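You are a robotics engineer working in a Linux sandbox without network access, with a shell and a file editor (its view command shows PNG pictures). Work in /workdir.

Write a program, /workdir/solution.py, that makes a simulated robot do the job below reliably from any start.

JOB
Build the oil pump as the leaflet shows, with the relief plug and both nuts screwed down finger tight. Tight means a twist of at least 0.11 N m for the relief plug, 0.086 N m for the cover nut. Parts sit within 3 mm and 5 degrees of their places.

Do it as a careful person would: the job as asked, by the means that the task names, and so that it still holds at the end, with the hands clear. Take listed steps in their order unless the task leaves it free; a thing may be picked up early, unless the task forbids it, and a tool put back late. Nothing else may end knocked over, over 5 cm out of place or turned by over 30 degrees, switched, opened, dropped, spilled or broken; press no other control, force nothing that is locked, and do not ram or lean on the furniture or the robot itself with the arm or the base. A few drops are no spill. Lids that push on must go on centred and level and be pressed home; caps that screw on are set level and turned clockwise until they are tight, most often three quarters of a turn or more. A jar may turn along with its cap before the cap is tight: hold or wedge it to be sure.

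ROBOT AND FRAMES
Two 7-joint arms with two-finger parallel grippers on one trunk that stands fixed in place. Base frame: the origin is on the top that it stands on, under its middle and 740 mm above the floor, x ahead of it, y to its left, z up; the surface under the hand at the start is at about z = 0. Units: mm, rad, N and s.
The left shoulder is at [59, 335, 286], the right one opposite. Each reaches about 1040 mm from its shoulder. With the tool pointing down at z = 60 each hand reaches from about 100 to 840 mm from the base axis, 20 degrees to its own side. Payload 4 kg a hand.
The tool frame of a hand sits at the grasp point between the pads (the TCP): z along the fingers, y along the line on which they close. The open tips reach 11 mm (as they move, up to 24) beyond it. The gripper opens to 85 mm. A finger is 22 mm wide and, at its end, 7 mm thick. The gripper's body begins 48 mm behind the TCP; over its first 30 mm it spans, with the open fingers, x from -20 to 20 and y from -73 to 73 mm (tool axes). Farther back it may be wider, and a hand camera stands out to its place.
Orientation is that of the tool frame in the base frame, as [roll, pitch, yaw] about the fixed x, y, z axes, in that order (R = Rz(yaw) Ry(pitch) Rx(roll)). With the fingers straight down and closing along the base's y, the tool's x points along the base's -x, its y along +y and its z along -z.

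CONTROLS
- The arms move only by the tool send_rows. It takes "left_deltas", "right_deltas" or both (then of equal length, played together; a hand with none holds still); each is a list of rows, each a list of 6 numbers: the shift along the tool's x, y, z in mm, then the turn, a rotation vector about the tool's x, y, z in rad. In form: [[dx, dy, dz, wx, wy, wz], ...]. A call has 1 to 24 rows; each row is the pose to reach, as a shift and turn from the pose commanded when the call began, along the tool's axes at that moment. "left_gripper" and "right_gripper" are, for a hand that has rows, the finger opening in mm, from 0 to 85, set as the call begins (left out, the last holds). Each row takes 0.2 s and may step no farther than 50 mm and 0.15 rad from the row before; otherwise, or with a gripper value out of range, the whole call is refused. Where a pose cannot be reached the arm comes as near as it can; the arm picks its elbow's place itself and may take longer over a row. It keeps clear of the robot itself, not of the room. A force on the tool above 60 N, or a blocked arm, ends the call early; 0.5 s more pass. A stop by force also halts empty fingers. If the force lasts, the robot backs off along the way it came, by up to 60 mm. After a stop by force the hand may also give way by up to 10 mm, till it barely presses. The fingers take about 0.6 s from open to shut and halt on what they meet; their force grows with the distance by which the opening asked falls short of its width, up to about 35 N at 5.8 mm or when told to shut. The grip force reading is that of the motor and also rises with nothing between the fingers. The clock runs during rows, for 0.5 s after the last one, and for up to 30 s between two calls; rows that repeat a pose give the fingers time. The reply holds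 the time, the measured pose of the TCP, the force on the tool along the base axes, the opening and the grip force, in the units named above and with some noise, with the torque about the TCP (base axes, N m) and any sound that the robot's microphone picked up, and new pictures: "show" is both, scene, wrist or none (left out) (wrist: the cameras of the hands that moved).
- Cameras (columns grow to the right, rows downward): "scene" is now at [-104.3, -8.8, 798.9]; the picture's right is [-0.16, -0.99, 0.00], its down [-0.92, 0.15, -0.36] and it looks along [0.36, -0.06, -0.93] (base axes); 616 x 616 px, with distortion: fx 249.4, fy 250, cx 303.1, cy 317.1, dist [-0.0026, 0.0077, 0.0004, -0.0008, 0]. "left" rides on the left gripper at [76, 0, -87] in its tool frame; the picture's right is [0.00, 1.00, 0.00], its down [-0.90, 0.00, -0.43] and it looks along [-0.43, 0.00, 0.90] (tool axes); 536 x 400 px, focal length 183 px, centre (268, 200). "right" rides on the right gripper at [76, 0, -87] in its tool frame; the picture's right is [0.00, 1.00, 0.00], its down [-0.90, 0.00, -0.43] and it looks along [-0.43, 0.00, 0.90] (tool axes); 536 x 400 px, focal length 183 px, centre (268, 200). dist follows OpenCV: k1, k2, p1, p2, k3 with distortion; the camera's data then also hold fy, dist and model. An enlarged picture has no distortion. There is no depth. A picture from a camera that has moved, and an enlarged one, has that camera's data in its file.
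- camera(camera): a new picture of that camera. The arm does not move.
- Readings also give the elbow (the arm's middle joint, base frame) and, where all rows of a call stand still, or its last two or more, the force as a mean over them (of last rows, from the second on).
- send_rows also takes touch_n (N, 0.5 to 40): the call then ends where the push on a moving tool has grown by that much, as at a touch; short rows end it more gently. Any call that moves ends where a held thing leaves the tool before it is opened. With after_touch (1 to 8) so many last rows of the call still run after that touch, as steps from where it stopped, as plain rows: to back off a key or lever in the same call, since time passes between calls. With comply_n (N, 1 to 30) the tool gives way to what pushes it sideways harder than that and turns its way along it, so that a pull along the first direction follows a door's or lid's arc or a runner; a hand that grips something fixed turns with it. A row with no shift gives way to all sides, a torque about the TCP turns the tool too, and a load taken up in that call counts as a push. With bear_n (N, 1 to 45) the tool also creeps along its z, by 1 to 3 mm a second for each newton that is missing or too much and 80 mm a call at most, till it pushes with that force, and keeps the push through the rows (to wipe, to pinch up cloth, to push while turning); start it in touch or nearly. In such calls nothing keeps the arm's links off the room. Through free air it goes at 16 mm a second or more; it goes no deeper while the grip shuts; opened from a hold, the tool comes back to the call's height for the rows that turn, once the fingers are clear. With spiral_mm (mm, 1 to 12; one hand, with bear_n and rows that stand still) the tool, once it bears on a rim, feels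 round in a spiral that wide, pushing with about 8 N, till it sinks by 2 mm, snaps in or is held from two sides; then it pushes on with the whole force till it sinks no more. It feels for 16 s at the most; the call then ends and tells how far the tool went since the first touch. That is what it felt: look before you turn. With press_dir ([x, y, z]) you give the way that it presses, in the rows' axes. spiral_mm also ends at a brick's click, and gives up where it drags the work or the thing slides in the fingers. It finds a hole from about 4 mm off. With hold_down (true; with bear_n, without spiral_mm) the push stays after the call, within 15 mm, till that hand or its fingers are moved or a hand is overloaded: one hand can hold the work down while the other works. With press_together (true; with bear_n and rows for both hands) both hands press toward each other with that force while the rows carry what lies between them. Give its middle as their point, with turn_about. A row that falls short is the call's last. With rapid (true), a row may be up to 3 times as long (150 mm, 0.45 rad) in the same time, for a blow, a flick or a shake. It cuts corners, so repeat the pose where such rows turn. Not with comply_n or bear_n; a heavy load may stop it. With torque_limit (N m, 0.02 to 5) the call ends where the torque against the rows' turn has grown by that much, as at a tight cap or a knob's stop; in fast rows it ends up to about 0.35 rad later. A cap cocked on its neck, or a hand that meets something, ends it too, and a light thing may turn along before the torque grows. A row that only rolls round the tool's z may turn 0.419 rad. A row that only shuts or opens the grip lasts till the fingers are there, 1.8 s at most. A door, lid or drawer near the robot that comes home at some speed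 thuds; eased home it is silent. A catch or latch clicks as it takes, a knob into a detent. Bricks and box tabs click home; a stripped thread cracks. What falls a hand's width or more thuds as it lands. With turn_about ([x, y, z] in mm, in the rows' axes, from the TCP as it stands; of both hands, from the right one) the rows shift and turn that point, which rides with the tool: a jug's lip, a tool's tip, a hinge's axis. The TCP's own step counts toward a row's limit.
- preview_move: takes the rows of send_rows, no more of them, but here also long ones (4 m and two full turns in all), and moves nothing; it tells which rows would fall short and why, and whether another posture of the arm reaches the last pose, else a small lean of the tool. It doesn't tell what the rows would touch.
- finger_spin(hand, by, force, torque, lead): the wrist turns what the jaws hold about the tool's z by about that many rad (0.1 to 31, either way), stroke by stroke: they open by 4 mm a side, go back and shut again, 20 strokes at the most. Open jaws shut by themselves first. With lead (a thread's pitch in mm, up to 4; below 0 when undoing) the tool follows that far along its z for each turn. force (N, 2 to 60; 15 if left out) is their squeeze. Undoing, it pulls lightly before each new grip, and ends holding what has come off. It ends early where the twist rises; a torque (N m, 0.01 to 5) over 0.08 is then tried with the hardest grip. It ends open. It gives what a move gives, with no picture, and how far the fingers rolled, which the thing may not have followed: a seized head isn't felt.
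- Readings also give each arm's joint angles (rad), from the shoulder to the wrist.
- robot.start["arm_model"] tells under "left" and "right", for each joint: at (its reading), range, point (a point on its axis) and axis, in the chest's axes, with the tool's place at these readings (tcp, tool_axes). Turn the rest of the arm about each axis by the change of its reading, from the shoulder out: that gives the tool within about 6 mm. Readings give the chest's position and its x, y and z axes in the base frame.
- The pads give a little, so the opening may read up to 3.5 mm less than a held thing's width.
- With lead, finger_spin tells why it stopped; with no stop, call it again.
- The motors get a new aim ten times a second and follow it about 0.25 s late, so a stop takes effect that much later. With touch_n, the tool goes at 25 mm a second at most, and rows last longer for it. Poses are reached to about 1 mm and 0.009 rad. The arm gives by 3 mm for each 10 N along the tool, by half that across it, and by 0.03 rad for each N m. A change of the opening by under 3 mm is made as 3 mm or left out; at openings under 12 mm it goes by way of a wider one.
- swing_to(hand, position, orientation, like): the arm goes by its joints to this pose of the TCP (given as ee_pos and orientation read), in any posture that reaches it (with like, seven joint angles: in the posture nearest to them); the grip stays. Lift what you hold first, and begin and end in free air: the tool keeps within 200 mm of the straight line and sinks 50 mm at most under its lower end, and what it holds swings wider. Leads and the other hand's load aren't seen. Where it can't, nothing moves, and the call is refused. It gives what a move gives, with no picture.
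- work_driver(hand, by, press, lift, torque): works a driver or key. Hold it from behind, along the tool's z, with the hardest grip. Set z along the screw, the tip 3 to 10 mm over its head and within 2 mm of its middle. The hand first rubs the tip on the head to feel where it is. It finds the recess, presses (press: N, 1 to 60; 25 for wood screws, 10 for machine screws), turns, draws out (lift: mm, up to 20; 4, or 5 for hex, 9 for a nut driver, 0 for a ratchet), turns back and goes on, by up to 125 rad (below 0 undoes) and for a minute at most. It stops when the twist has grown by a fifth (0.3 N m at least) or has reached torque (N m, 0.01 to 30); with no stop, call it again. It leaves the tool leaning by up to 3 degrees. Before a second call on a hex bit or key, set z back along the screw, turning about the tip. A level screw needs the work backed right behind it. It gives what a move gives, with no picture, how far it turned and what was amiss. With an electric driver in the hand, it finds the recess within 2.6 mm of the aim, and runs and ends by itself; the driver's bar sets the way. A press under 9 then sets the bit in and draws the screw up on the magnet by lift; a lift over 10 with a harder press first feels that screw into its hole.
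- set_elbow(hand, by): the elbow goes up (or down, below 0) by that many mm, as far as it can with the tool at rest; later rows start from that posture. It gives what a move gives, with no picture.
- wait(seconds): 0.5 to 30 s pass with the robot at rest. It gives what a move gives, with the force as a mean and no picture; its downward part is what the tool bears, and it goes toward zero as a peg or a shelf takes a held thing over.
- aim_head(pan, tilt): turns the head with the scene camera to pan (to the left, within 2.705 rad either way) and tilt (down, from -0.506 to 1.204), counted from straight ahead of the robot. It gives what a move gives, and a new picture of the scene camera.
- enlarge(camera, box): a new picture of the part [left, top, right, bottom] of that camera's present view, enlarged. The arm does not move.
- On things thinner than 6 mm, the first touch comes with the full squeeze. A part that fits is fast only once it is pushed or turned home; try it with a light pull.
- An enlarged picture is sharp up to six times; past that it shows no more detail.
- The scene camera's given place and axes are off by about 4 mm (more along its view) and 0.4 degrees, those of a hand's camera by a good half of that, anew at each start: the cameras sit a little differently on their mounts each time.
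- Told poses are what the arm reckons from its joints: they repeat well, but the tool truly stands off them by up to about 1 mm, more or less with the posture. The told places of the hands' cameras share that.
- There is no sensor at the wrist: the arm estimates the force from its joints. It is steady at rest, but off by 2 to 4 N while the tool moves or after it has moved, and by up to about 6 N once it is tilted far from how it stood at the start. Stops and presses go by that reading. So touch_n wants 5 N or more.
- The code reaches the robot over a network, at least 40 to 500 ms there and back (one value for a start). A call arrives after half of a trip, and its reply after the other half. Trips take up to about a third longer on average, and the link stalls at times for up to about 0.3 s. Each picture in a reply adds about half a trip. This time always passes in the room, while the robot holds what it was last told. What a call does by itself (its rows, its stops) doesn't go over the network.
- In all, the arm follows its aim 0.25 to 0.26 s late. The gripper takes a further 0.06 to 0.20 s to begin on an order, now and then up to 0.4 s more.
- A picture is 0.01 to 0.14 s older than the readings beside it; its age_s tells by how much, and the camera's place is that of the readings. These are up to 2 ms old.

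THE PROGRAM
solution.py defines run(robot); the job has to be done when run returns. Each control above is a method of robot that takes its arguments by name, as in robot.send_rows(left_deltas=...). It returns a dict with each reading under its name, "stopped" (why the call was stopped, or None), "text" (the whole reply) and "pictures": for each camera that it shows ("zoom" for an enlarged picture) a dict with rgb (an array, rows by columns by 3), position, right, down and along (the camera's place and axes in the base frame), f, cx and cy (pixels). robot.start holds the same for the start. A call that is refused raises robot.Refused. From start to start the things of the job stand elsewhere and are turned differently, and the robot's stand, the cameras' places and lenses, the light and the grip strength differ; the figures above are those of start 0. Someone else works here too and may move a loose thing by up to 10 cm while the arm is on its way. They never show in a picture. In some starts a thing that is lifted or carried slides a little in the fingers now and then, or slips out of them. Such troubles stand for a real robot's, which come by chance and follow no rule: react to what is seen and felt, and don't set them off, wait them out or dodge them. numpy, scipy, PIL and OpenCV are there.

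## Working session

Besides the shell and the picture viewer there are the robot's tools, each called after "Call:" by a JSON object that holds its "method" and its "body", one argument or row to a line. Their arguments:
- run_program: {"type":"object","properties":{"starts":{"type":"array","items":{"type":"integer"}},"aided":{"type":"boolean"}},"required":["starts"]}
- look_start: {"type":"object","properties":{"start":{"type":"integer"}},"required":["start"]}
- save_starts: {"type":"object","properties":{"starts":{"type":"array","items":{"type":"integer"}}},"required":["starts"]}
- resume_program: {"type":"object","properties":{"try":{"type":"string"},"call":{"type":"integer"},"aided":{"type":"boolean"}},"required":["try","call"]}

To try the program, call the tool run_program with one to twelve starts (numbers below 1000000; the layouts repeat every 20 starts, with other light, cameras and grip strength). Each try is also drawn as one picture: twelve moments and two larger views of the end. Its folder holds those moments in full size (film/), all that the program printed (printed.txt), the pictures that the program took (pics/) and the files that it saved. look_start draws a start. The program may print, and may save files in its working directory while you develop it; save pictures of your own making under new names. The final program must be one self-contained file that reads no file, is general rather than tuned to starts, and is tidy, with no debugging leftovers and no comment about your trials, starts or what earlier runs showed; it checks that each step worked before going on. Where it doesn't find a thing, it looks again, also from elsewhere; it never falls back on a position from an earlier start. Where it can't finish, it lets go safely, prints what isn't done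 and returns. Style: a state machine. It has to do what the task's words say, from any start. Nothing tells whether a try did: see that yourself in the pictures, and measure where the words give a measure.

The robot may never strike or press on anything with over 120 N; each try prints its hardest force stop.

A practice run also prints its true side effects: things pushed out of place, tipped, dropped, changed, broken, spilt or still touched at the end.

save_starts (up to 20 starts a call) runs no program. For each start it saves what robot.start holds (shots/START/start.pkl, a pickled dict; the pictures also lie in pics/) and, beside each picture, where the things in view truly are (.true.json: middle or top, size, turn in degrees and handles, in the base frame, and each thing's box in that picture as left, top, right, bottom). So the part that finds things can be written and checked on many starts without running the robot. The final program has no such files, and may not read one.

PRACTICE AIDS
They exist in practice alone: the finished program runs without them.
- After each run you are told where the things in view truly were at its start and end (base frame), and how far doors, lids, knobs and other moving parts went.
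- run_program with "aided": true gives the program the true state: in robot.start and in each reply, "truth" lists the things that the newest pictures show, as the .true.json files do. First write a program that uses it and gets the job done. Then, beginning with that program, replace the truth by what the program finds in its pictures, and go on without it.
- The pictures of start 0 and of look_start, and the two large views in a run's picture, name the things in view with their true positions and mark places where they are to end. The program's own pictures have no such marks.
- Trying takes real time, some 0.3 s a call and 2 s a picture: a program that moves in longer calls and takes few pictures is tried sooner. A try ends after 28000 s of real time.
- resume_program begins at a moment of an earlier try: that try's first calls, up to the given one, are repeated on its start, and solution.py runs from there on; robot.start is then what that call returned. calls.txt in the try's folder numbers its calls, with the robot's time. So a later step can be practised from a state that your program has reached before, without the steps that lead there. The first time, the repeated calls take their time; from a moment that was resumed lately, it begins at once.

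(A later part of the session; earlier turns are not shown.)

```bash
cd /workdir && cat src/50_hand.py src/65_close.py src/45_gripper.py src/48_bench.py
```

```text
# ----------------------------------------------------------------------------- arms

SPAN = (256.0, 708.0)  # the distances from shoulder to wrist that the elbow allows
TOUCH = 6.0  # the push that counts as a touch
BEARING = 10.0  # the push that a part is set into its seat with
GIVE = 0.3  # how far the arm gives under a push, in mm for each N
OVER_PARTS = 108.0  # the height at which an empty hand passes over any part


class Trouble(Exception):
    """Something did not go as planned."""


def downward(yaw):
    """The tool's axes with the fingers down and the camera on the side that yaw points to."""
    return np.c_[level(yaw), -level(yaw + np.pi / 2), -UP]


def between(A, B, count, extra_roll=0.0):
    """Poses from A to B, without A: a straight line, the shortest lean and a roll about the tool's z."""
    lean = swing(A[:3, 2], B[:3, 2])
    roll = heading((rot(lean) @ A[:3, :3]).T @ B[:3, 0]) + extra_roll
    return [pose(A[:3, 3] + s * (B[:3, 3] - A[:3, 3]), rot(s * lean) @ A[:3, :3] @ rot(UP * s * roll))
            for s in np.arange(1, count + 1) / count]


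def apart(A, B):
    """How long the way between two poses is, with a radian counted as 150 mm."""
    turn = np.arccos(np.clip((np.sum(A[:3, :3] * B[:3, :3]) - 1) / 2, -1, 1))
    return float(np.linalg.norm(A[:3, 3] - B[:3, 3]) + 150 * turn)


class Hand:
    """One arm with its gripper and camera. It keeps track of the pose that it was last told."""

    def __init__(self, robot, side):
        self.robot, self.side = robot, side
        self.outward = 1 if side == "left" else -1
        self.bias = np.zeros(3)  # how far its readings are off, against those of the hand that was calibrated first
        self.read(robot.start)
        self.aim, self.opening = self.at, 85.0
        self.camera = Camera(robot, side)
        self.mount = pose(CAMERA_AT, self.at[:3, :3].T @ camera_pose(self.camera.lens)[:3, :3])
        self.calibrated = False
        self.load = None  # what it holds, as a body in the tool's frame
        model = robot.start["arm_model"][side]
        self.shoulder = np.array(robot.start["chest position"]) + model["point"][1]
        self.roll_sign = np.sign(np.array(model["axis"][6]) @ self.at[:3, 2])
        self.roll_zero = self.joints[6] + self.roll_sign * heading(np.array(model["axis"][5]) @ self.at[:3, :3])
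        self.parking = pose([220, self.outward * 560, 430], downward(-self.outward * 0.9))

    def read(self, reply):
        self.reply = reply
        self.at = pose(reply[f"{self.side}_ee_pos"] - self.bias,
                       Rotation.from_euler("xyz", reply[f"{self.side}_orientation"]).as_matrix())
        self.width = reply[f"{self.side}_width"]
        self.joints = np.array(reply[f"{self.side}_joint angles"])
        self.elbow = np.array(reply[f"{self.side}_elbow"])

    @property
    def holding(self):
        return self.load is not None and self.width > 5

    @property
    def held(self):
        """The load in the base frame."""
        return self.load.at(self.at @ self.load.pose)

    def posture(self, T):
        """With the elbow up: the distance from shoulder to wrist, and the wrist's swivel, bend and roll."""
        wrist = T[:3, 3] - WRIST_BACK * T[:3, 2]
        span = np.linalg.norm(wrist - self.shoulder)
        line = (wrist - self.shoulder) / span
        along = (span ** 2 + UPPER_ARM ** 2 - FOREARM ** 2) / (2 * span)
        rise = np.sqrt(max(UPPER_ARM ** 2 - along ** 2, 1.0))
        forearm = (span - along) * line - rise * unit(UP - line * line[2])
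        hinge = cross(forearm, T[:3, 2])
        roll = wrap(self.roll_zero - self.roll_sign * heading(hinge @ T[:3, :3]))
        return span, angle_between(hinge, cross(UP, line)), angle_between(forearm, T[:3, 2]), roll

    def strain(self, T, any_roll=False):
        """0 for an easy pose, 1 at the limit of the arm's reach or of a joint."""
        span, swivel, bend, roll = self.posture(T)
        aside = spread(T[:3, 3] - WRIST_BACK * T[:3, 2], self.shoulder)
        return max(0.0, 1 - (span - SPAN[0]) / 60, 1 - (SPAN[1] - span) / 60, 1 - (aside - 130) / 60,
                   1 - (2.0 - swivel) / 0.6, 1 - (bend - 0.16) / 0.2, 1 - (1.97 - bend) / 0.2,
                   0.0 if any_roll else 1 - (2.92 - abs(roll)) / 0.3)

    def skin(self, T, opening=None):
        """Points on the hand and its load at a pose, with the gaps that they need."""
        points, gaps = gripper_skin(round(self.opening if opening is None else opening))
        if self.load:
            held = apply(self.load.pose, self.load.shape.points[::3])
            points, gaps = np.concatenate([points, held]), np.r_[gaps, np.zeros(len(held))]
        return apply(T, points), gaps

    def outline(self):
        """The convex pieces of the whole arm, where it is now."""
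        wrist = self.at[:3, 3] - WRIST_BACK * self.at[:3, 2]
        joints = [self.shoulder * [1, 1, 0], self.shoulder, self.elbow, wrist]
        return ([tube_skin(a - 30 * unit(b - a), b + 30 * unit(b - a), 54, 30) for a, b in zip(joints, joints[1:])]
                + [apply(self.at, points) for points, _ in gripper_pieces(round(self.width))])

    def path(self, A, B, stride=45.0):
        """The poses of the rows from A to B, rolling the way round that the wrist allows."""
        rolls = np.unwrap([self.posture(T)[3] for T in [A] + between(A, B, 4)])
        if A is self.aim:
            rolls += TURN * np.round((self.joints[6] - rolls[0]) / TURN)
        extra = -self.roll_sign * TURN * np.round(rolls[-1] / TURN) if abs(rolls[-1]) > np.pi else 0.0
        turn = 20 * np.linalg.norm(rotvec(A[:3, :3].T @ between(A, B, 20, extra)[0][:3, :3]))
        return between(A, B, int(max(np.linalg.norm(B[:3, 3] - A[:3, 3]) / stride, turn / 0.135)) + 1, extra)

    def rows(self, poses):
        rows, turn = [], np.zeros(3)
        for step in inverse(self.aim) @ np.array(poses):
            short = rotvec(step[:3, :3])
            turn = min((short, short - TURN * unit(short)), key=lambda v: np.linalg.norm(v - turn))
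            rows.append([float(v) for v in np.r_[step[:3, 3], turn]])
        return rows

    def send(self, poses, opening=None, **options):
        """One call. Returns why it ended early, or None."""
        options[f"{self.side}_deltas"] = self.rows(poses)
        if opening is not None:
            options[f"{self.side}_gripper"] = self.opening = float(np.clip(opening, 0, 85))
        self.read(self.robot.send_rows(**options))
        ended = self.reply["stopped"] or next((key for key in self.reply if "out of reach" in key), None)
        self.aim = self.at if ended or "bear_n" in options else poses[-1]
        return ended

    def follow(self, poses, opening=None, rest=0, **options):
        """Goes through some poses, and rests for some rows. Returns why it ended early, or None."""
        poses = list(poses) + [poses[-1]] * rest
        size = int(np.ceil(len(poses) / np.ceil(len(poses) / 22)))
        for first in range(0, len(poses), size):
            ended = self.send(poses[first:first + size], opening, **options)
            if ended:
                return ended
        if rest and apart(self.aim, self.at) > 2.0:
            self.aim = self.at
        return None

    def move(self, T, stride=45.0, **options):
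        return self.follow(self.path(self.aim, T, stride), **options)

    def bring(self, T, stride, **options):
        """Moves the load to a pose, but stops at a touch."""
        return self.move(T @ inverse(self.load.pose), stride, rest=2, touch_n=TOUCH, **options)

    def press(self, poses, **options):
        """Goes through some poses while it bears downward, and then eases off."""
        self.send(poses, bear_n=BEARING, press_dir=[float(v) for v in -self.aim[2, :3]], **options)
        self.send([shifted(self.aim, UP * GIVE * BEARING)])
        self.aim = self.at

    def spin(self, by, lead, torque):
        """Turns the load about the tool's axis. True if that ended at the torque."""
        self.read(self.robot.finger_spin(hand=self.side, by=by, lead=lead, torque=torque))
        self.aim, self.opening = self.at, self.width
        return "twist" in (self.reply["stopped"] or "")

    def set_fingers(self, opening):
        return self.send([self.aim], opening)

    def reaches(self, poses):
        """Whether the arm can go through these poses from where it is."""
        some = [poses[int(k)] for k in np.linspace(0, len(poses) - 1, min(len(poses), 24))]
        return "fall short" not in self.robot.preview_move(**{f"{self.side}_deltas": self.rows(some)})["text"]

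    def swing_to(self, T):
        """Goes to a pose by the joints, ending with the elbow up."""
        wrist = T[:3, 3] - WRIST_BACK * T[:3, 2]
        _, _, bend, roll = self.posture(T)
        like = [-self.outward * heading(wrist - self.shoulder), -0.1, 0.0, 1.5, 0.0, float(bend), float(roll)]
        angles = Rotation.from_matrix(T[:3, :3]).as_euler("xyz").tolist()
        self.read(self.robot.swing_to(hand=self.side, position=T[:3, 3].tolist(), orientation=angles, like=like))
        self.aim = self.at

    def look(self, point, radius):
        fingers = [apply(self.at, points) for points, _ in gripper_pieces(round(self.width))[:11]]
        view = self.camera.enlarge(self.at @ self.mount, point, radius, fingers)
        view.told[:3, 3] = apply(self.at, self.mount[:3, 3])
        return view


# ----------------------------------------------------------------------------- ways through the air

def routes(hand, bench, goal, opening, margin=12.0):
    """Ways to a pose, the shortest first: up, across (maybe by way of an easy pose), and down."""
    start = hand.aim
    opening = max(opening, hand.opening)
    ends = [hand.skin(T, opening) for T in (start, goal)]
    strain = max(1.0, hand.strain(start) + 0.05)
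    floor = 0.0 if hand.load else min(OVER_PARTS, max(points[:, 2].min() for points, _ in ends) - 1)
    stride = 32.0 if hand.load else 45.0
    legs = {}

    def leg(A, B, upright):
        """The poses of one straight leg and its risk; no poses if it can't be used."""
        if (id(A), id(B)) not in legs:
            poses, risk = [] if A is B else hand.path(A, B, stride), 0.0
            if any(hand.strain(T) > strain for T in poses):
                poses = None
            for T in [] if upright or not poses else between(A, poses[0], 1) + [
                    P for a, b in zip(poses, poses[1:]) for P in between(a, b, 2)] + [A]:
                points, gaps = hand.skin(T, opening)
                risk = max(risk, bench.risk(points))
                if points[:, 2].min() < floor or bench.room(points, gaps) < margin:
                    poses = None
                    break
            legs[id(A), id(B)] = poses, risk
        return legs[id(A), id(B)]

    rises, falls = ([T] + [shifted(T, UP * z) for z in (25, 50, 80, 120, 180, 250, 330)] for T in (start, goal))
    toward = heading(bench.pump.middle - hand.shoulder)
    hubs = [None] + [pose(hand.shoulder * [1, 1, 0] + 420 * level(toward + turn) + UP * z, downward(toward + turn))
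                     for z in (170, 270, 370) for turn in (0, hand.outward * 0.7, hand.outward * 1.5)]
    ways = [[start, a] + [hub] * (hub is not None) + [b, goal] for a in rises for b in falls for hub in hubs]
    ways.sort(key=lambda way: sum(map(apart, way, way[1:])))
    for allowed in (max(bench.risk(points) for points, _ in ends), 1.0):
        for way in ways:
            poses = []
            for k in (0, len(way) - 2, *range(1, len(way) - 2)):
                part, risk = leg(way[k], way[k + 1], k in (0, len(way) - 2))
                if part is None or risk > allowed:
                    break
                poses.append((k, part + part[-1:]))
            else:
                yield [T for _, part in sorted(poses, key=lambda entry: entry[0]) for T in part] or [goal]


def travel(hand, bench, goal, opening=None, then=()):
    """Takes a hand to a pose. False if there is no way there, or on through the poses of then."""
    opening = hand.opening if opening is None else opening
    for poses in itertools.islice(routes(hand, bench, goal, opening), 0, 12, 5):
        if hand.reaches(poses + list(then)):
            ended = hand.follow(poses, opening if opening < hand.opening else None, rest=3)
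            if ended:
                raise Trouble(f"the {hand.side} hand was stopped on its way: {ended}")
            if opening > hand.opening:
                hand.set_fingers(opening)
            return True
    return False


def ball(point):
    """Points round a place, over the bench top."""
    return point + lattice((8, 8, 8), 8) + UP * max(0.0, 9 - point[2])


def viewpoints(hand, bench, points, earlier=(), distance=135.0, without=None, slant=0.45):
    """Poses from which a hand's camera sees some points well and from another side than earlier, the best first."""
    point = points.mean(0)
    leans = [np.zeros(3)] + [size * level(k * TURN / 6) for size in (0.35, 0.7) for k in range(6)]
    sides = [unit(view.eye - point) for view in earlier]
    options = []
    aheads = (-45, 0, 50) if slant else (50, CAMERA_AT[0])
    for lean, yaw, ahead, farther in itertools.product(leans, np.arange(12) * TURN / 12, aheads, (0, 60, 150)):
        axes = rot(lean) @ downward(yaw)
        T = pose(point - axes @ [ahead, 0, distance + farther], axes)
        side = unit(apply(T, hand.mount[:3, 3]) - point)
        sameness = sum(max(0.0, 0.65 - angle_between(side, other)) for other in sides)
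        cost = (5 * sameness + 1.5 * abs(angle_between(side, UP) - slant) + 1.2 * np.linalg.norm(lean) + farther / 150
                + apart(hand.aim, T) / 900)
        options.append((cost, T))

    def judge(T):
        skin, gaps = hand.skin(T, 85)
        if hand.strain(T) >= 1 or skin[:, 2].min() < OVER_PARTS or bench.room(skin, gaps) < 14:
            return None
        hidden = bench.hidden(points, apply(T, hand.mount[:3, 3]), without)
        return 0.5 * hand.strain(T) + 4 * hidden.mean() + 12 * bench.risk(skin), T

    return cheapest_first(options, judge, 200)


# ----------------------------------------------------------------------------- measuring at close range

CAMERA_DOUBT = (2, 2, 3, 0.004, 0.004, 0.004)
HEAD_DOUBT = (4, 4, 6, 0.007, 0.007, 0.007)
NEARLY_FIXED = (1.2, 1.2, 0.01, 1e-4, 1e-4, 0.006)
RESTING = (3, 3, 0.3, 0.01, 0.01, 0.15)
GRIPPED = (0.5, 0.2, 1.0, 0.004, 0.02, 0.02)  # in the tool's axes
SLID = (0.9, 0.3, 5, 0.005, 0.2, 0.1)  # with z along the way that its weight pulls it
SEATED = (0.5, 0.5, 3, 0.01, 0.01, 0.2)


def calibrate(pump, views):
    """The pump as some views of one hand's camera show it. Corrects that camera's place on its mount."""
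    pump = fit(pump, views, (10, 6, 4), FLAT)
    for reaches in ((4, 3, 2, 1), (1, 0.6, 0.5)):
        pump = fit(pump, views, reaches, FLAT, camera_doubt=CAMERA_DOUBT)
    return pump


def find_in_hand(hand, view, others):
    """The load as a view shows it, where it was gripped or else slid along the pads, as (support, body)."""
    held, pads = hand.held, hand.at @ pose(UP * (tip_reach(hand.width) - 8))
    firm = best_fit([held], [view], (1.2, 0.8, 0.6), GRIPPED, others, pads)
    pads = pads @ pose(rotation=rot([0, np.arctan2(-pads[2, 0], -pads[2, 2]), 0]))
    slides = itertools.product(range(-6, 16, 3), (-0.4, -0.2, 0, 0.2, 0.4))
    guesses = [held.at(pads @ pose(UP * way, rot([0, turn, 0])) @ inverse(pads) @ held.pose) for way, turn in slides]
    slid = best_fit(guesses, [view], CLOSE, SLID, others, pads)
    return slid if slid[0] > firm[0] + 0.08 else firm


def find_in_seat(step, home, views, others):
    """A part at or over its seat, as (support, body)."""
    kind = step.kind
    turns = yaws(8, kind.period) if kind.period and kind is not COVER else [np.eye(3)]
    heights = np.arange(0, step.entry - step.home + 3, 1.5)[:, None] * UP
    guesses = search(kind, [home[:3, :3] @ turn for turn in turns], home[:3, 3], heights, views, 1.0, others,
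                     keep=3, colour=kind.colour)
    return best_fit([Body(kind, home)] + guesses, views, (1.5, 1.0, 0.8, 0.6), SEATED, others)


# ----------------------------------------------------------------------------- the gripper's shape

PAD_HALF, PAD_LENGTH = 11.0, 37.5
CAMERA_AT = (76, 0, -87)
UPPER_ARM, FOREARM, WRIST_BACK = 420.8, 314.4, 310.0


def tip_reach(opening):
    """How far the finger tips reach beyond the TCP at an opening."""
    return np.sqrt(57.5 ** 2 - (opening / 2 - 5.7) ** 2) - 33.0


def box_skin(spans, step):
    axes = [np.linspace(a, b, int(abs(b - a) / step) + 2) for a, b in spans]
    grid = np.stack(np.meshgrid(*axes, indexing="ij"), -1)
    skin = np.ones(grid.shape[:3], bool)
    skin[1:-1, 1:-1, 1:-1] = False
    return grid[skin]


def tube_skin(a, b, radius, step):
    side = unit(np.cross(b - a, [0.31, 0.93, 0.17]))
    ring = regular(int(TURN * radius / step) + 4) @ [side, np.cross(unit(b - a), side)] * radius
    return (np.linspace(a, b, int(np.linalg.norm(b - a) / step) + 2)[:, None] + ring).reshape(-1, 3)


@lru_cache(maxsize=None)
def gripper_pieces(opening):
    """The convex pieces of a hand in its tool frame, each as points on its skin and the gap that they need."""
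    half, tip = opening / 2, tip_reach(opening)
    finger = [(PAD_HALF, (0, 7), (-PAD_LENGTH, 0), 2.5, 0.0), (9, (7, 13), (-PAD_LENGTH, -4.5), 3.5, 0.0),
              (19, (0, 14), (-58, -38), 6, 1.0), (14, (13, 21), (-45, -30), 6, 1.0), (14, (14, 32), (-60, -41), 6, 1.0)]
    pieces = [(box_skin([(-x, x), side * (half + np.array(y)), tip + np.array(z)], step), gap)
              for side in (-1, 1) for x, y, z, step, gap in finger]
    return pieces + [(box_skin([(-20, 20), (-66, 66), (-78, min(tip - 57, -40))], 10), 3.0),
                     (box_skin([(40, 95), (-25, 25), (-113, -75)], 12), 5.0),
                     (box_skin([(-60, -37), (-25, 25), (-115, -75)], 12), 5.0),
                     (tube_skin(-75 * UP, -125 * UP, 41, 12), 5.0),
                     (tube_skin(-125 * UP, -185 * UP, 58, 20), 8.0),
                     (tube_skin(-185 * UP, -360 * UP, 50, 25), 10.0)]


@lru_cache(maxsize=None)
def gripper_skin(opening):
    pieces = gripper_pieces(opening)
    return np.concatenate([p for p, _ in pieces]), np.concatenate([np.full(len(p), gap) for p, gap in pieces])


# ----------------------------------------------------------------------------- what is on the bench

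TALLEST = 245.0  # no unknown thing on the bench is taken to be taller than this
CELL = 5.0
COLUMN = Shape([cylinder(50, 0, 340)], gap=20.0)
POST = Shape([cylinder(53, 0, 25), Prism(rectangle(38, 26), [(0, 1), (330, 1)])], gap=20.0)


class Bench:
    """The things that have been found, and a map of where the bare bench has been seen."""

    def __init__(self, shoulders):
        self.robot = [Body(POST, np.eye(4))] + [Body(COLUMN, pose(s * [1, 1, 0])) for s in shoulders]
        self.pump = self.leaflet = None
        self.holders, self.parts, self.seated = [], [], []
        self.cells = (lattice((700, 1000, 0), CELL) + [400, 0, 0]).reshape(281, 401, 3)
        self.bare = np.zeros(self.cells.shape[:2], bool)
        self.unknown = ~self.bare

    def things(self, without=None):
        bodies = (self.pump, self.leaflet, *self.holders, *self.parts, *self.seated)
        return [body for body in bodies if body and body is not without]

    def near(self, point, reach, without=None):
        return [body for body in self.things(without) if spread(body.middle, point) < body.shape.radius + reach]

    def accounts_for(self, point):
        """Whether a known part lies at a place."""
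        return any(part.distance(np.r_[point[:2], part.lowest + 4][None])[0] < 4 for part in self.parts)

    def index(self, points):
        cells = np.clip(np.rint((points - self.cells[0, 0])[..., :2] / CELL), 0, np.array(self.bare.shape) - 1)
        return cells[..., 0].astype(int), cells[..., 1].astype(int)

    def take_in(self, view):
        """Updates the maps from a view. Unknown are big patches that are neither bare nor a known thing."""
        pixels = view.index(view.project(self.cells))
        shown = view.clear[pixels] & (np.linalg.norm(self.cells - view.eye, axis=2) < 1.9 * view.eye[2])
        self.bare[shown] = view.colours["bench"][pixels][shown]
        low = [piece for body in self.things(self.leaflet) for piece in body.pieces()]
        if self.leaflet:
            low.append(self.leaflet.pieces()[0] * [1, 1, 0])
        self.unknown &= ~(self.bare | grown(view.cover(low)[pixels] & shown, 3))
        _, labels, stats, _ = cv2.connectedComponentsWithStats(grown(grown(self.unknown, -3), 3).astype(np.uint8))
        self.unknown &= (labels > 0) & (stats[labels, cv2.CC_STAT_AREA] * CELL ** 2 > 11000)

    def distances(self, points, without=None, far=40.0):
        """Each point's distance from the bench top and from anything known, as far as it is under far."""
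        least = np.minimum(points[:, 2], far)
        for body in self.things(without) + self.robot:
            doubt = 5.0 if body is self.leaflet or body in self.robot else 0.0
            near = np.sum((points - body.middle) ** 2, axis=1) < (body.shape.radius + far) ** 2
            if near.any():
                least[near] = np.minimum(least[near], body.distance(points[near], far) - doubt)
        return least

    def room(self, points, gaps, without=None):
        """The least free distance round some points, less the gaps that they need."""
        return float((self.distances(points, without) - gaps).min())

    def free_places(self, part):
        """Bare places near the pump where a part can be put down, as (cost, place)."""
        _, labels, stats, _ = cv2.connectedComponentsWithStats((~self.bare).astype(np.uint8))
        own = np.linalg.norm(self.cells - part.middle * [1, 1, 0], axis=2) < part.shape.radius + 25
        taken = (labels > 0) & (stats[labels, cv2.CC_STAT_AREA] > 3) & ~own
        clear = cv2.distanceTransform((~taken).astype(np.uint8), cv2.DIST_L2, 5) * CELL
        for place, room in zip(self.cells[::8, ::8].reshape(-1, 3), clear[::8, ::8].ravel()):
            if room > part.shape.radius + 20 and spread(place, self.pump.middle) < 420 and place[0] > 170:
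                room = min(room, *[body.distance(place[None] + 5 * UP, 120)[0] for body in self.things(part)])
                if room > part.shape.radius + 20:
                    yield 60 / (room - part.shape.radius) + spread(place, self.pump.middle) / 400, place

    def hidden(self, points, eye, without=None):
        """Which points lie behind something known."""
        return np.any([body.hides(points, eye) for body in self.things(without) + self.robot], axis=0)

    def risk(self, points):
        """The share of some points that lie where an unknown thing may stand."""
        return float(np.mean(self.unknown[self.index(points)] & (points[:, 2] < TALLEST)))
```

```bash
cd /workdir && cat src/60_plan.py src/42_parts.py
```

```text
# ----------------------------------------------------------------------------- the steps of the job

@dataclass(frozen=True)
class Step:
    """A part and its seat. The heights are those of the part's foot."""
    kind: Kind
    at: tuple  # in the pump's frame
    entry: float  # where it first fits something closely
    inside: float  # under this it is past all that can catch it
    let_go: float  # the fingers have to follow it this far
    home: float
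    rim: float  # the level that the finger tips have to stay over
    lead: float = 0.0  # the pitch of its thread
    torque: float = 0.0  # the twist that it is tightened with, in N m

    @property
    def hover(self):
        """Where it is lined up."""
        return max(self.entry, BODY_TOP) + 7

    def entered(self, part, pump):
        """Whether a part sits in the mouth of its seat or deeper."""
        foot = apply(inverse(pump.pose), part.pose[:3, 3])
        return spread(foot, self.at) < 2 and self.home - 2 < foot[2] < self.entry + 1


STEPS = (Step(DRIVE, DRIVE_AT, 44, 27, 20, 18, BODY_TOP + 2),
         Step(IDLER, IDLER_AT, BODY_TOP, 50, 45, 32, BODY_TOP),
         Step(PLUNGER, TOWER_AT, TOWER_TOP, 66.8, 65.6, 18, TOWER_TOP),
         Step(SPRING, TOWER_AT, TOWER_TOP, 66, 62, 38, TOWER_TOP),
         Step(PLUG, TOWER_AT, TOWER_TOP, 78, 71.6, 71.6, TOWER_TOP + 1, lead=1.5, torque=0.19),
         Step(COVER, (0, 0), 104, 65, BODY_TOP, BODY_TOP, BODY_TOP + 9),
         *[Step(NUT, at, STUD_TOP, 72, 65, 65, 66.7, lead=1.25, torque=0.15) for at in STUDS_AT])


def seat_poses(step, bench):
    """The poses that a part may have when it is home."""
    turns = np.arange(24) * TURN / 24
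    if step.kind is COVER:
        turns = [0.0]
    elif step.kind is IDLER:
        drive = next(part for part in bench.seated if part.shape is DRIVE)
        turns = PITCH * (np.arange(10) + 0.5) - heading((inverse(bench.pump.pose) @ drive.pose)[:3, 0])
    return [bench.pump.pose @ pose([*step.at, step.home], rot(UP * turn)) for turn in turns]


def at_height(T, z):
    return pose([*T[:2, 3], z], T[:3, :3])


# ----------------------------------------------------------------------------- grips

@dataclass(frozen=True)
class Handle:
    """A stretch of a part's axis where the pads can hold it, closing from count directions."""
    low: float
    high: float
    width: float
    count: int
    first: float = 0.0
    at: tuple = (0, 0)
    firm: bool = True


HANDLES = {DRIVE: [Handle(40, 72, 12, 24)],
           IDLER: [Handle(0, 25, 38.4, 10, PITCH / 2)],
           PLUNGER: [Handle(1, 20, 14, 24)],
           SPRING: [Handle(0, 32, 13, 24)],
           PLUG: [Handle(8.7, 19.5, 22, 6, TURN / 12), Handle(8.7, 19.5, 25.4, 6, firm=False),
                  Handle(0, 8.7, 16, 12, firm=False)],
           COVER: [Handle(8, 28, 26, 24, at=DRIVE_AT)],
           NUT: [Handle(1.7, 12, 13.1, 6, TURN / 12), Handle(0, 12, 16.8, 12, firm=False)]}
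RIGHTS_ITSELF = {NUT: 0.62, PLUG: 0.18, IDLER: 0.2}  # the tilt from which a part that is let go comes to stand
STEEPEST = 1.06  # the most that the tool leans from the vertical


@dataclass(eq=False)
class Grip:
    tool: np.ndarray  # the tool's pose in the part's frame
    width: float
    cost: float
    axial: bool  # on the part's axis and on its flats, as is needed to screw it in

    @cached_property
    def corners(self):
        """The corners of the finger tips in the part's frame."""
        return apply(self.tool, np.c_[rectangle(PAD_HALF, self.width / 2 + 7), np.full(4, tip_reach(self.width))])


@lru_cache(maxsize=None)
def pad_places(handle, lean):
    """Where the middle of a handle may lie on the pads, as (aside, depth, cost). Much of it should be covered."""
    along = np.linspace(-0.5, 0.5, 61) * (handle.high - handle.low)
    places = []
    for aside, depth in itertools.product(np.arange(-4, 5) * 3.5, np.arange(-7, 16.1, 1.5)):
        x, z = aside + along * np.sin(lean), depth + along * np.cos(lean)
        covered = np.ptp(along) * np.mean((abs(x) < PAD_HALF - 1.5) & (z > 1.0) & (z < PAD_LENGTH - 2))
        if covered > 4.2 and (handle.width < 30 or not aside):
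            places.append((aside, depth, 8 / min(covered, 16) + 0.5 * abs(np.sin(lean)) + abs(aside) / 12))
    return places


def grips(part):
    """The ways to hold a part as it lies, with the fingers closing about level and pointing down enough."""
    up, lowest = part.pose[2, :3], part.lowest - part.pose[2, 3]
    for handle in HANDLES[part.shape]:
        turns = handle.first + np.arange(handle.count) * TURN / handle.count
        slopes = [abs(level(turn) @ up) for turn in turns]
        for (turn, slope), lean in itertools.product(zip(turns, slopes), np.arange(-11, 13) * TURN / 24):
            axes = rot(level(turn) * -lean) @ downward(turn + np.pi / 2)
            if slope > (0.45 if abs(up[2]) > 0.87 else min(slopes) + 0.1) or axes[:, 2] @ up > -np.cos(STEEPEST):
                continue
            for aside, depth, cost in pad_places(handle, lean):
                place = [*handle.at, (handle.low + handle.high) / 2] - axes @ [aside, 0, tip_reach(handle.width) - depth]
                grip = Grip(pose(place, axes), handle.width, cost + 0.3 * (not handle.firm),
                            handle.firm and not lean and not aside)
                if (grip.corners @ up).min() > lowest + 1.2:
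                    yield grip


# ----------------------------------------------------------------------------- planning one move of a part

HOVER = 45.0  # how far back along its fingers a hand waits and looks before it takes a part
RELEASE = 8.0  # how much the fingers open to let go


@dataclass(eq=False)
class Plan:
    """A hand takes a part with a grip and brings it to a target: its seat, or a better place on the bench."""
    hand: Hand
    part: Body
    grip: Grip
    opening: float
    targets: Iterator  # of (cost, pose), the best first
    seats: bool

    @property
    def grasp(self):
        return self.part.pose @ self.grip.tool


def backed(T, distance):
    return T @ pose([0, 0, -distance])


def finger_room(bench, T, openings, without=None):
    """The least room round an empty hand at a pose with some openings."""
    skins = [gripper_skin(round(opening)) for opening in openings]
    return min(bench.room(apply(T, points), gaps, without) for points, gaps in skins)


def pose_cost(hand, bench, T, opening, room):
    """What speaks against working at a pose: the arm's strain, little room, unknown things."""
    hover = backed(T, HOVER)
    strain = max(map(hand.strain, (T, hover, at_height(hover, max(hover[2, 3], OVER_PARTS + 50)))))
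    if strain >= 1 or room < 1.0:
        return None
    return 1.5 * strain ** 2 + 2.0 / room + 10 * bench.risk(hand.skin(T, opening)[0])


def grasp_cost(hand, bench, part, grip):
    """The cost of taking a part with a grip and the opening to come with, or None."""
    T = part.pose @ grip.tool
    if hand.strain(T) >= 1:
        return None
    options = []
    for slack in (7.0, 4.5, 2.5):
        opening = grip.width + 2 * slack
        room = finger_room(bench, T, (opening, grip.width), part)
        if room >= 1.0:
            points, gaps = hand.skin(T, opening)
            room = min(room, 2 * (part.distance(points) - gaps).min(),
                       *[finger_room(bench, backed(T, back), [opening], part) for back in (15, HOVER)])
            cost = pose_cost(hand, bench, T, opening, room)
            if cost is not None:
                options.append((cost + 3.0 / slack, opening))
                if room > 4:
                    break
    if not options:
        return None
    cost, opening = min(options)
    eye = apply(backed(T, HOVER), hand.mount[:3, 3])
    return cost + bench.hidden(apply(part.pose, part.shape.points[::12]), eye, part).mean(), opening


def good_targets(hand, bench, part, grip, targets):
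    """Of some (cost, target, pose when let go) for a part in a grip, yields (cost, target) for the usable ones."""
    roll = hand.posture(part.pose @ grip.tool)[3]
    opening = grip.width + RELEASE

    def judge(option):
        target, T = option
        cost = pose_cost(hand, bench, T, opening, finger_room(bench, T, (opening, grip.width), part))
        return None if cost is None else (cost, target)

    options = [(cost + hand.strain(T) ** 2 + 0.1 * abs(hand.posture(T)[3] - roll), (target, T))
               for cost, target, letting_go in targets for T in [letting_go @ grip.tool] if hand.strain(T) < 1]
    return cheapest_first(options, judge, 3)


def plans(hands, bench, part, seats, usable, targets):
    """Plans for a part, the best first. usable gives a further cost for a grip or None, targets the places to try."""
    costs = [(grip.cost + cost, grip) for grip in grips(part) for cost in [usable(grip)] if cost is not None]
    tips = {width: box_skin([(-PAD_HALF, PAD_HALF), (width / 2 + 2.5, width / 2 + 9.5), (-15, 0)], 12) + UP * tip_reach(width)
            for width in {grip.width for _, grip in costs}}
    points = [apply(part.pose @ grip.tool, np.r_[tips[grip.width], tips[grip.width] * [1, -1, 1]]) for _, grip in costs]
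    rooms = bench.distances(np.concatenate(points), part, 5.0).reshape(len(costs), -1).min(1) if costs else []
    options = [(cost + 2 * (1 + part.pose[2, :3] @ grip.tool[:3, 2]) + rank, (hand, grip))
               for (cost, grip), room in zip(costs, rooms) if room >= 1.0 for hand, rank in hands]

    def judge(option):
        hand, grip = option
        grasp = grasp_cost(hand, bench, part, grip)
        places = grasp and good_targets(hand, bench, part, grip, targets(hand, grip))
        first = places and next(places, None)
        return first and (grasp[0] + first[0], Plan(hand, part, grip, grasp[1], itertools.chain([first], places), seats))

    return cheapest_first(options, judge)


def seating_plans(hands, bench, part, step):
    """Plans that bring a part straight to its seat."""
    homes = [(0.0, home, at_height(home, step.let_go)) for home in seat_poses(step, bench)]

    def usable(grip):
        lean = np.arccos(np.clip(-grip.tool[2, 2], -1, 1))
        if lean > 0.8 or step.lead and not grip.axial or grip.corners[:, 2].min() + step.let_go < step.rim + 1.0:
            return None
        return 1.5 * lean

    def targets(hand, grip):
        """For a thread, those with the wrist wound back."""
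        return [entry for entry in homes if not step.lead or hand.roll_sign * hand.posture(entry[2] @ grip.tool)[3] < -1.1]

    return plans(hands, bench, part, True, usable, targets)


def ease_of_taking(hands, place, axis):
    """The least strain with which one of some hands can take a part at a place, to bring it upright."""
    lean = swing(UP, axis) / 2
    turn = heading(axis) if np.linalg.norm(lean) > 0.5 else None
    poses = [pose(place + 40 * UP, downward(0))] if turn is None else [
        pose(place + 30 * UP, rot(lean) @ downward(turn + side)) for side in (0, np.pi)]
    return min(hand.strain(T, any_roll=turn is None) for hand in hands for T in poses)


def staging_plans(hands, bench, part, seaters, lying):
    """Plans that stand or lay a part on a bare place within easy reach of a hand that can seat it."""
    kind = part.shape
    places = sorted(((cost + 3 * ease_of_taking(seaters, place, UP), place) for cost, place in bench.free_places(part)),
                    key=lambda entry: entry[0])

    def leaned(grip):
        """The cost of letting go of the part, and its rotation then if the fingers close along y."""
        axes = grip.tool[:3, :3]
        lean = np.arctan2(axes[2, 0], -axes[2, 2])
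        lean = wrap(lean, np.pi) if kind.two_ended else lean
        for share in np.linspace(0, 1, 4):
            tool_lean = lean - np.sign(lean) * (np.pi / 2 if lying else share * RIGHTS_ITSELF.get(kind, 0.0))
            rotation = downward(0) @ rot([0, tool_lean, 0]) @ axes.T
            clear = (grip.corners @ rotation[2]).min() - (kind.corners @ rotation[2]).min()
            if abs(tool_lean) < STEEPEST and clear > 1.2 and (abs(lean) > 0.5 or not lying):
                return 2 * (1 - np.cos(tool_lean)) + 0.5 * share, rotation
        return None, None

    def targets(hand, grip):
        rotation = leaned(grip)[1]
        for cost, place in [entry for entry in places if 200 < spread(entry[1], hand.shoulder) < 680][:6]:
            for turn in yaws(12):
                T = resting(kind, turn @ rotation, place).pose
                later = ease_of_taking(seaters, place, T[:3, 2] if lying else UP)
                if later < 0.9:
                    yield cost + 3 * later ** 2, T, T

    return plans(hands, bench, part, False, lambda grip: leaned(grip)[0], targets)


def plans_for(hands, seaters, bench, part, step):
    """Plans for the next move of a part, as (cost, plan): to its seat if that is easy, else to a better place."""
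    direct = seating_plans([entry for entry in hands if entry[0] in seaters], bench, part, step)
    hard = []
    for cost, plan in itertools.islice(direct, 300):
        if cost > 6.5:
            hard.append((cost, plan))
            break
        yield cost, plan
    for lying, further in ((False, 2.5), (True, 6.0)):
        for cost, plan in itertools.islice(staging_plans(hands, bench, part, seaters, lying), 300):
            if hard and hard[0][0] < cost + further:
                yield hard.pop()
            yield cost + further, plan
    yield from itertools.chain(hard, direct)


# ----------------------------------------------------------------------------- finding the parts

# Parts that look alike from afar, with the area that they cover and the height of its middle.
LOOKALIKES = (((PLUNGER, PLUG, NUT), 250, 12), ((DRIVE, IDLER), 1400, 25), ((SPRING,), 350, 15), ((COVER,), 7500, 8))
CLOSE = (3, 2, 1.2, 0.8, 0.6)  # the reaches of a fit in close views


@dataclass(eq=False)
class Spot:
    """A place where one of some kinds of part may be, within reach of its middle."""
    kinds: tuple
    middle: np.ndarray
    merit: float
    reach: float = 20.0


def spots_in(view, bench, wanted):
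    """The patches in a view that no known thing accounts for and that may be parts of the wanted kinds."""
    size = view.pixel_size(view.on_level(view.size / 2, 0))

    def area_of(pieces, margin):
        return grown(view.cover(pieces), margin / size)

    plate, metal = area_of(bench.pump.pieces()[:1], 3), area_of(bench.pump.pieces()[1:], 2)
    bodies = bench.parts + bench.seated + bench.robot + [bench.leaflet]
    known = area_of([piece for body in bodies if body for piece in body.pieces()], 3)
    plain = view.colours["bench"] | view.colours["red"] | plate | metal | known | ~view.clear
    for kinds, usual, height in LOOKALIKES:
        if not set(kinds) & set(wanted):
            continue
        colour = kinds[0].colour
        mask = view.colours[colour] & ~known & {"brass": True, "grey": ~metal, "blue": ~plate & ~metal}[colour]
        thin = np.sqrt(usual) / (9 if colour == "grey" else 12) / size
        gap = (5.0 if SPRING in kinds else 1.5) / size  # seen from its end, the spring is a thin ring
        mask = grown(grown(grown(grown(mask, gap), -gap), -thin), thin)
        for middle, area, region in blobs(view, mask, height, usual / 8, usual * 3.5):
            around = grown(region, 16 / size) & ~grown(region, 8 / size)
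            merit = (plain[around].mean() ** 3 * min(1.0, area / usual) ** 0.5
                     * np.exp(-(spread(middle, bench.pump.middle) / 560) ** 4))
            if merit > 0.1 and middle[0] > -20:
                yield Spot(kinds, middle, merit, 20.0 if area > 0.6 * usual else 12 + np.sqrt(usual) / 2)


def attitudes(kind, tilts):
    """The rotations of a part with its axis at some tilts from the vertical."""
    rotations = []
    for tilt in tilts:
        if tilt == 0 or tilt == np.pi and not kind.two_ended:
            turns = yaws(int(kind.period * kind.radius / 5) + 3, kind.period) if kind.period else [np.eye(3)]
            rotations += [turn @ rot([0, tilt, 0]) for turn in turns]
        elif kind is not COVER and (tilt < 1.7 or not kind.two_ended):
            spins = yaws(int(kind.period / 0.3), kind.period) if kind.period else [np.eye(3)]
            rotations += [turn @ rot([0, tilt, 0]) @ spin for turn in yaws(12 if tilt < 0.5 else 24) for spin in spins]
    return rotations


def colour_share(part, views, others):
    """The share of the part's outline in the views that has its colour."""
    shares = []
    for view in views:
        points = seen_edges(part, view, others)[0]
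        coloured = grown(view.colours[part.shape.colour], 2 / view.pixel_size(part.middle))
        shares.extend(coloured[view.index(view.project(points))])
    return float(np.mean(shares or [0]))


def recognise(spot, views, bench):
    """The part that the views show at a spot, or None. Of several that fit, the one with the most edge confirmed."""
    others = bench.near(spot.middle, spot.reach + 60)
    levels = [0.0, 11.0] + [BODY_TOP + 4] * (spread(spot.middle, bench.pump.middle) < 80)
    found = []
    for tilts in ((0, 0.38, 1.66, np.pi), (0.8, 1.25, 2.1, 2.7)):
        for kind, tilt in itertools.product(spot.kinds, tilts):
            flat = lattice((spot.reach, spot.reach, 0), 2 if kind.radius < 40 else 3)
            offsets = np.concatenate([flat + UP * z for z in levels])
            for guess in search(kind, attitudes(kind, [tilt]), spot.middle * [1, 1, 0], offsets, views, 1.5, keep=3,
                                colour=kind.colour):
                part = refined(guess, views, CLOSE, FREE, others)
                hits = confirmed(part, views, others)
                if hits.mean() > 0.47 and part.lowest > -4 and colour_share(part, views, others) > 0.3:
                    found.append((np.sum(hits - 0.4) * kind.gap, hits.mean(), part))
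        if found and max(found, key=lambda entry: entry[0])[1] > 0.55:
            break
    return settled(max(found, key=lambda entry: entry[0])[2]) if found else None


def settled(part):
    """The part as it must rest, if it nearly does: level, or on the level of what it stands on."""
    kind, middle, rotation = part.shape, part.middle, part.pose[:3, :3]
    if kind.two_ended and part.axis[2] < 0:
        rotation = rotation @ rot([np.pi, 0, 0])
    if abs(rotation[2, 2]) > 0.995:
        rotation = rot(swing(rotation[:, 2], UP * np.sign(rotation[2, 2]))) @ rotation
    elif not kind.period:
        rotation = rot(UP * heading(rotation[:, 2])) @ rot([0, angle_between(rotation[:, 2], UP), 0])
    part = part.at(pose(middle - rotation @ kind.middle, rotation))
    drop = min((part.lowest - z for z in (0.0, HOLDER_TOP, PLATE_TOP)), key=abs)
    return part.at(shifted(part.pose, -UP * drop)) if abs(drop) < 1.0 or part.lowest < 3 else part
```

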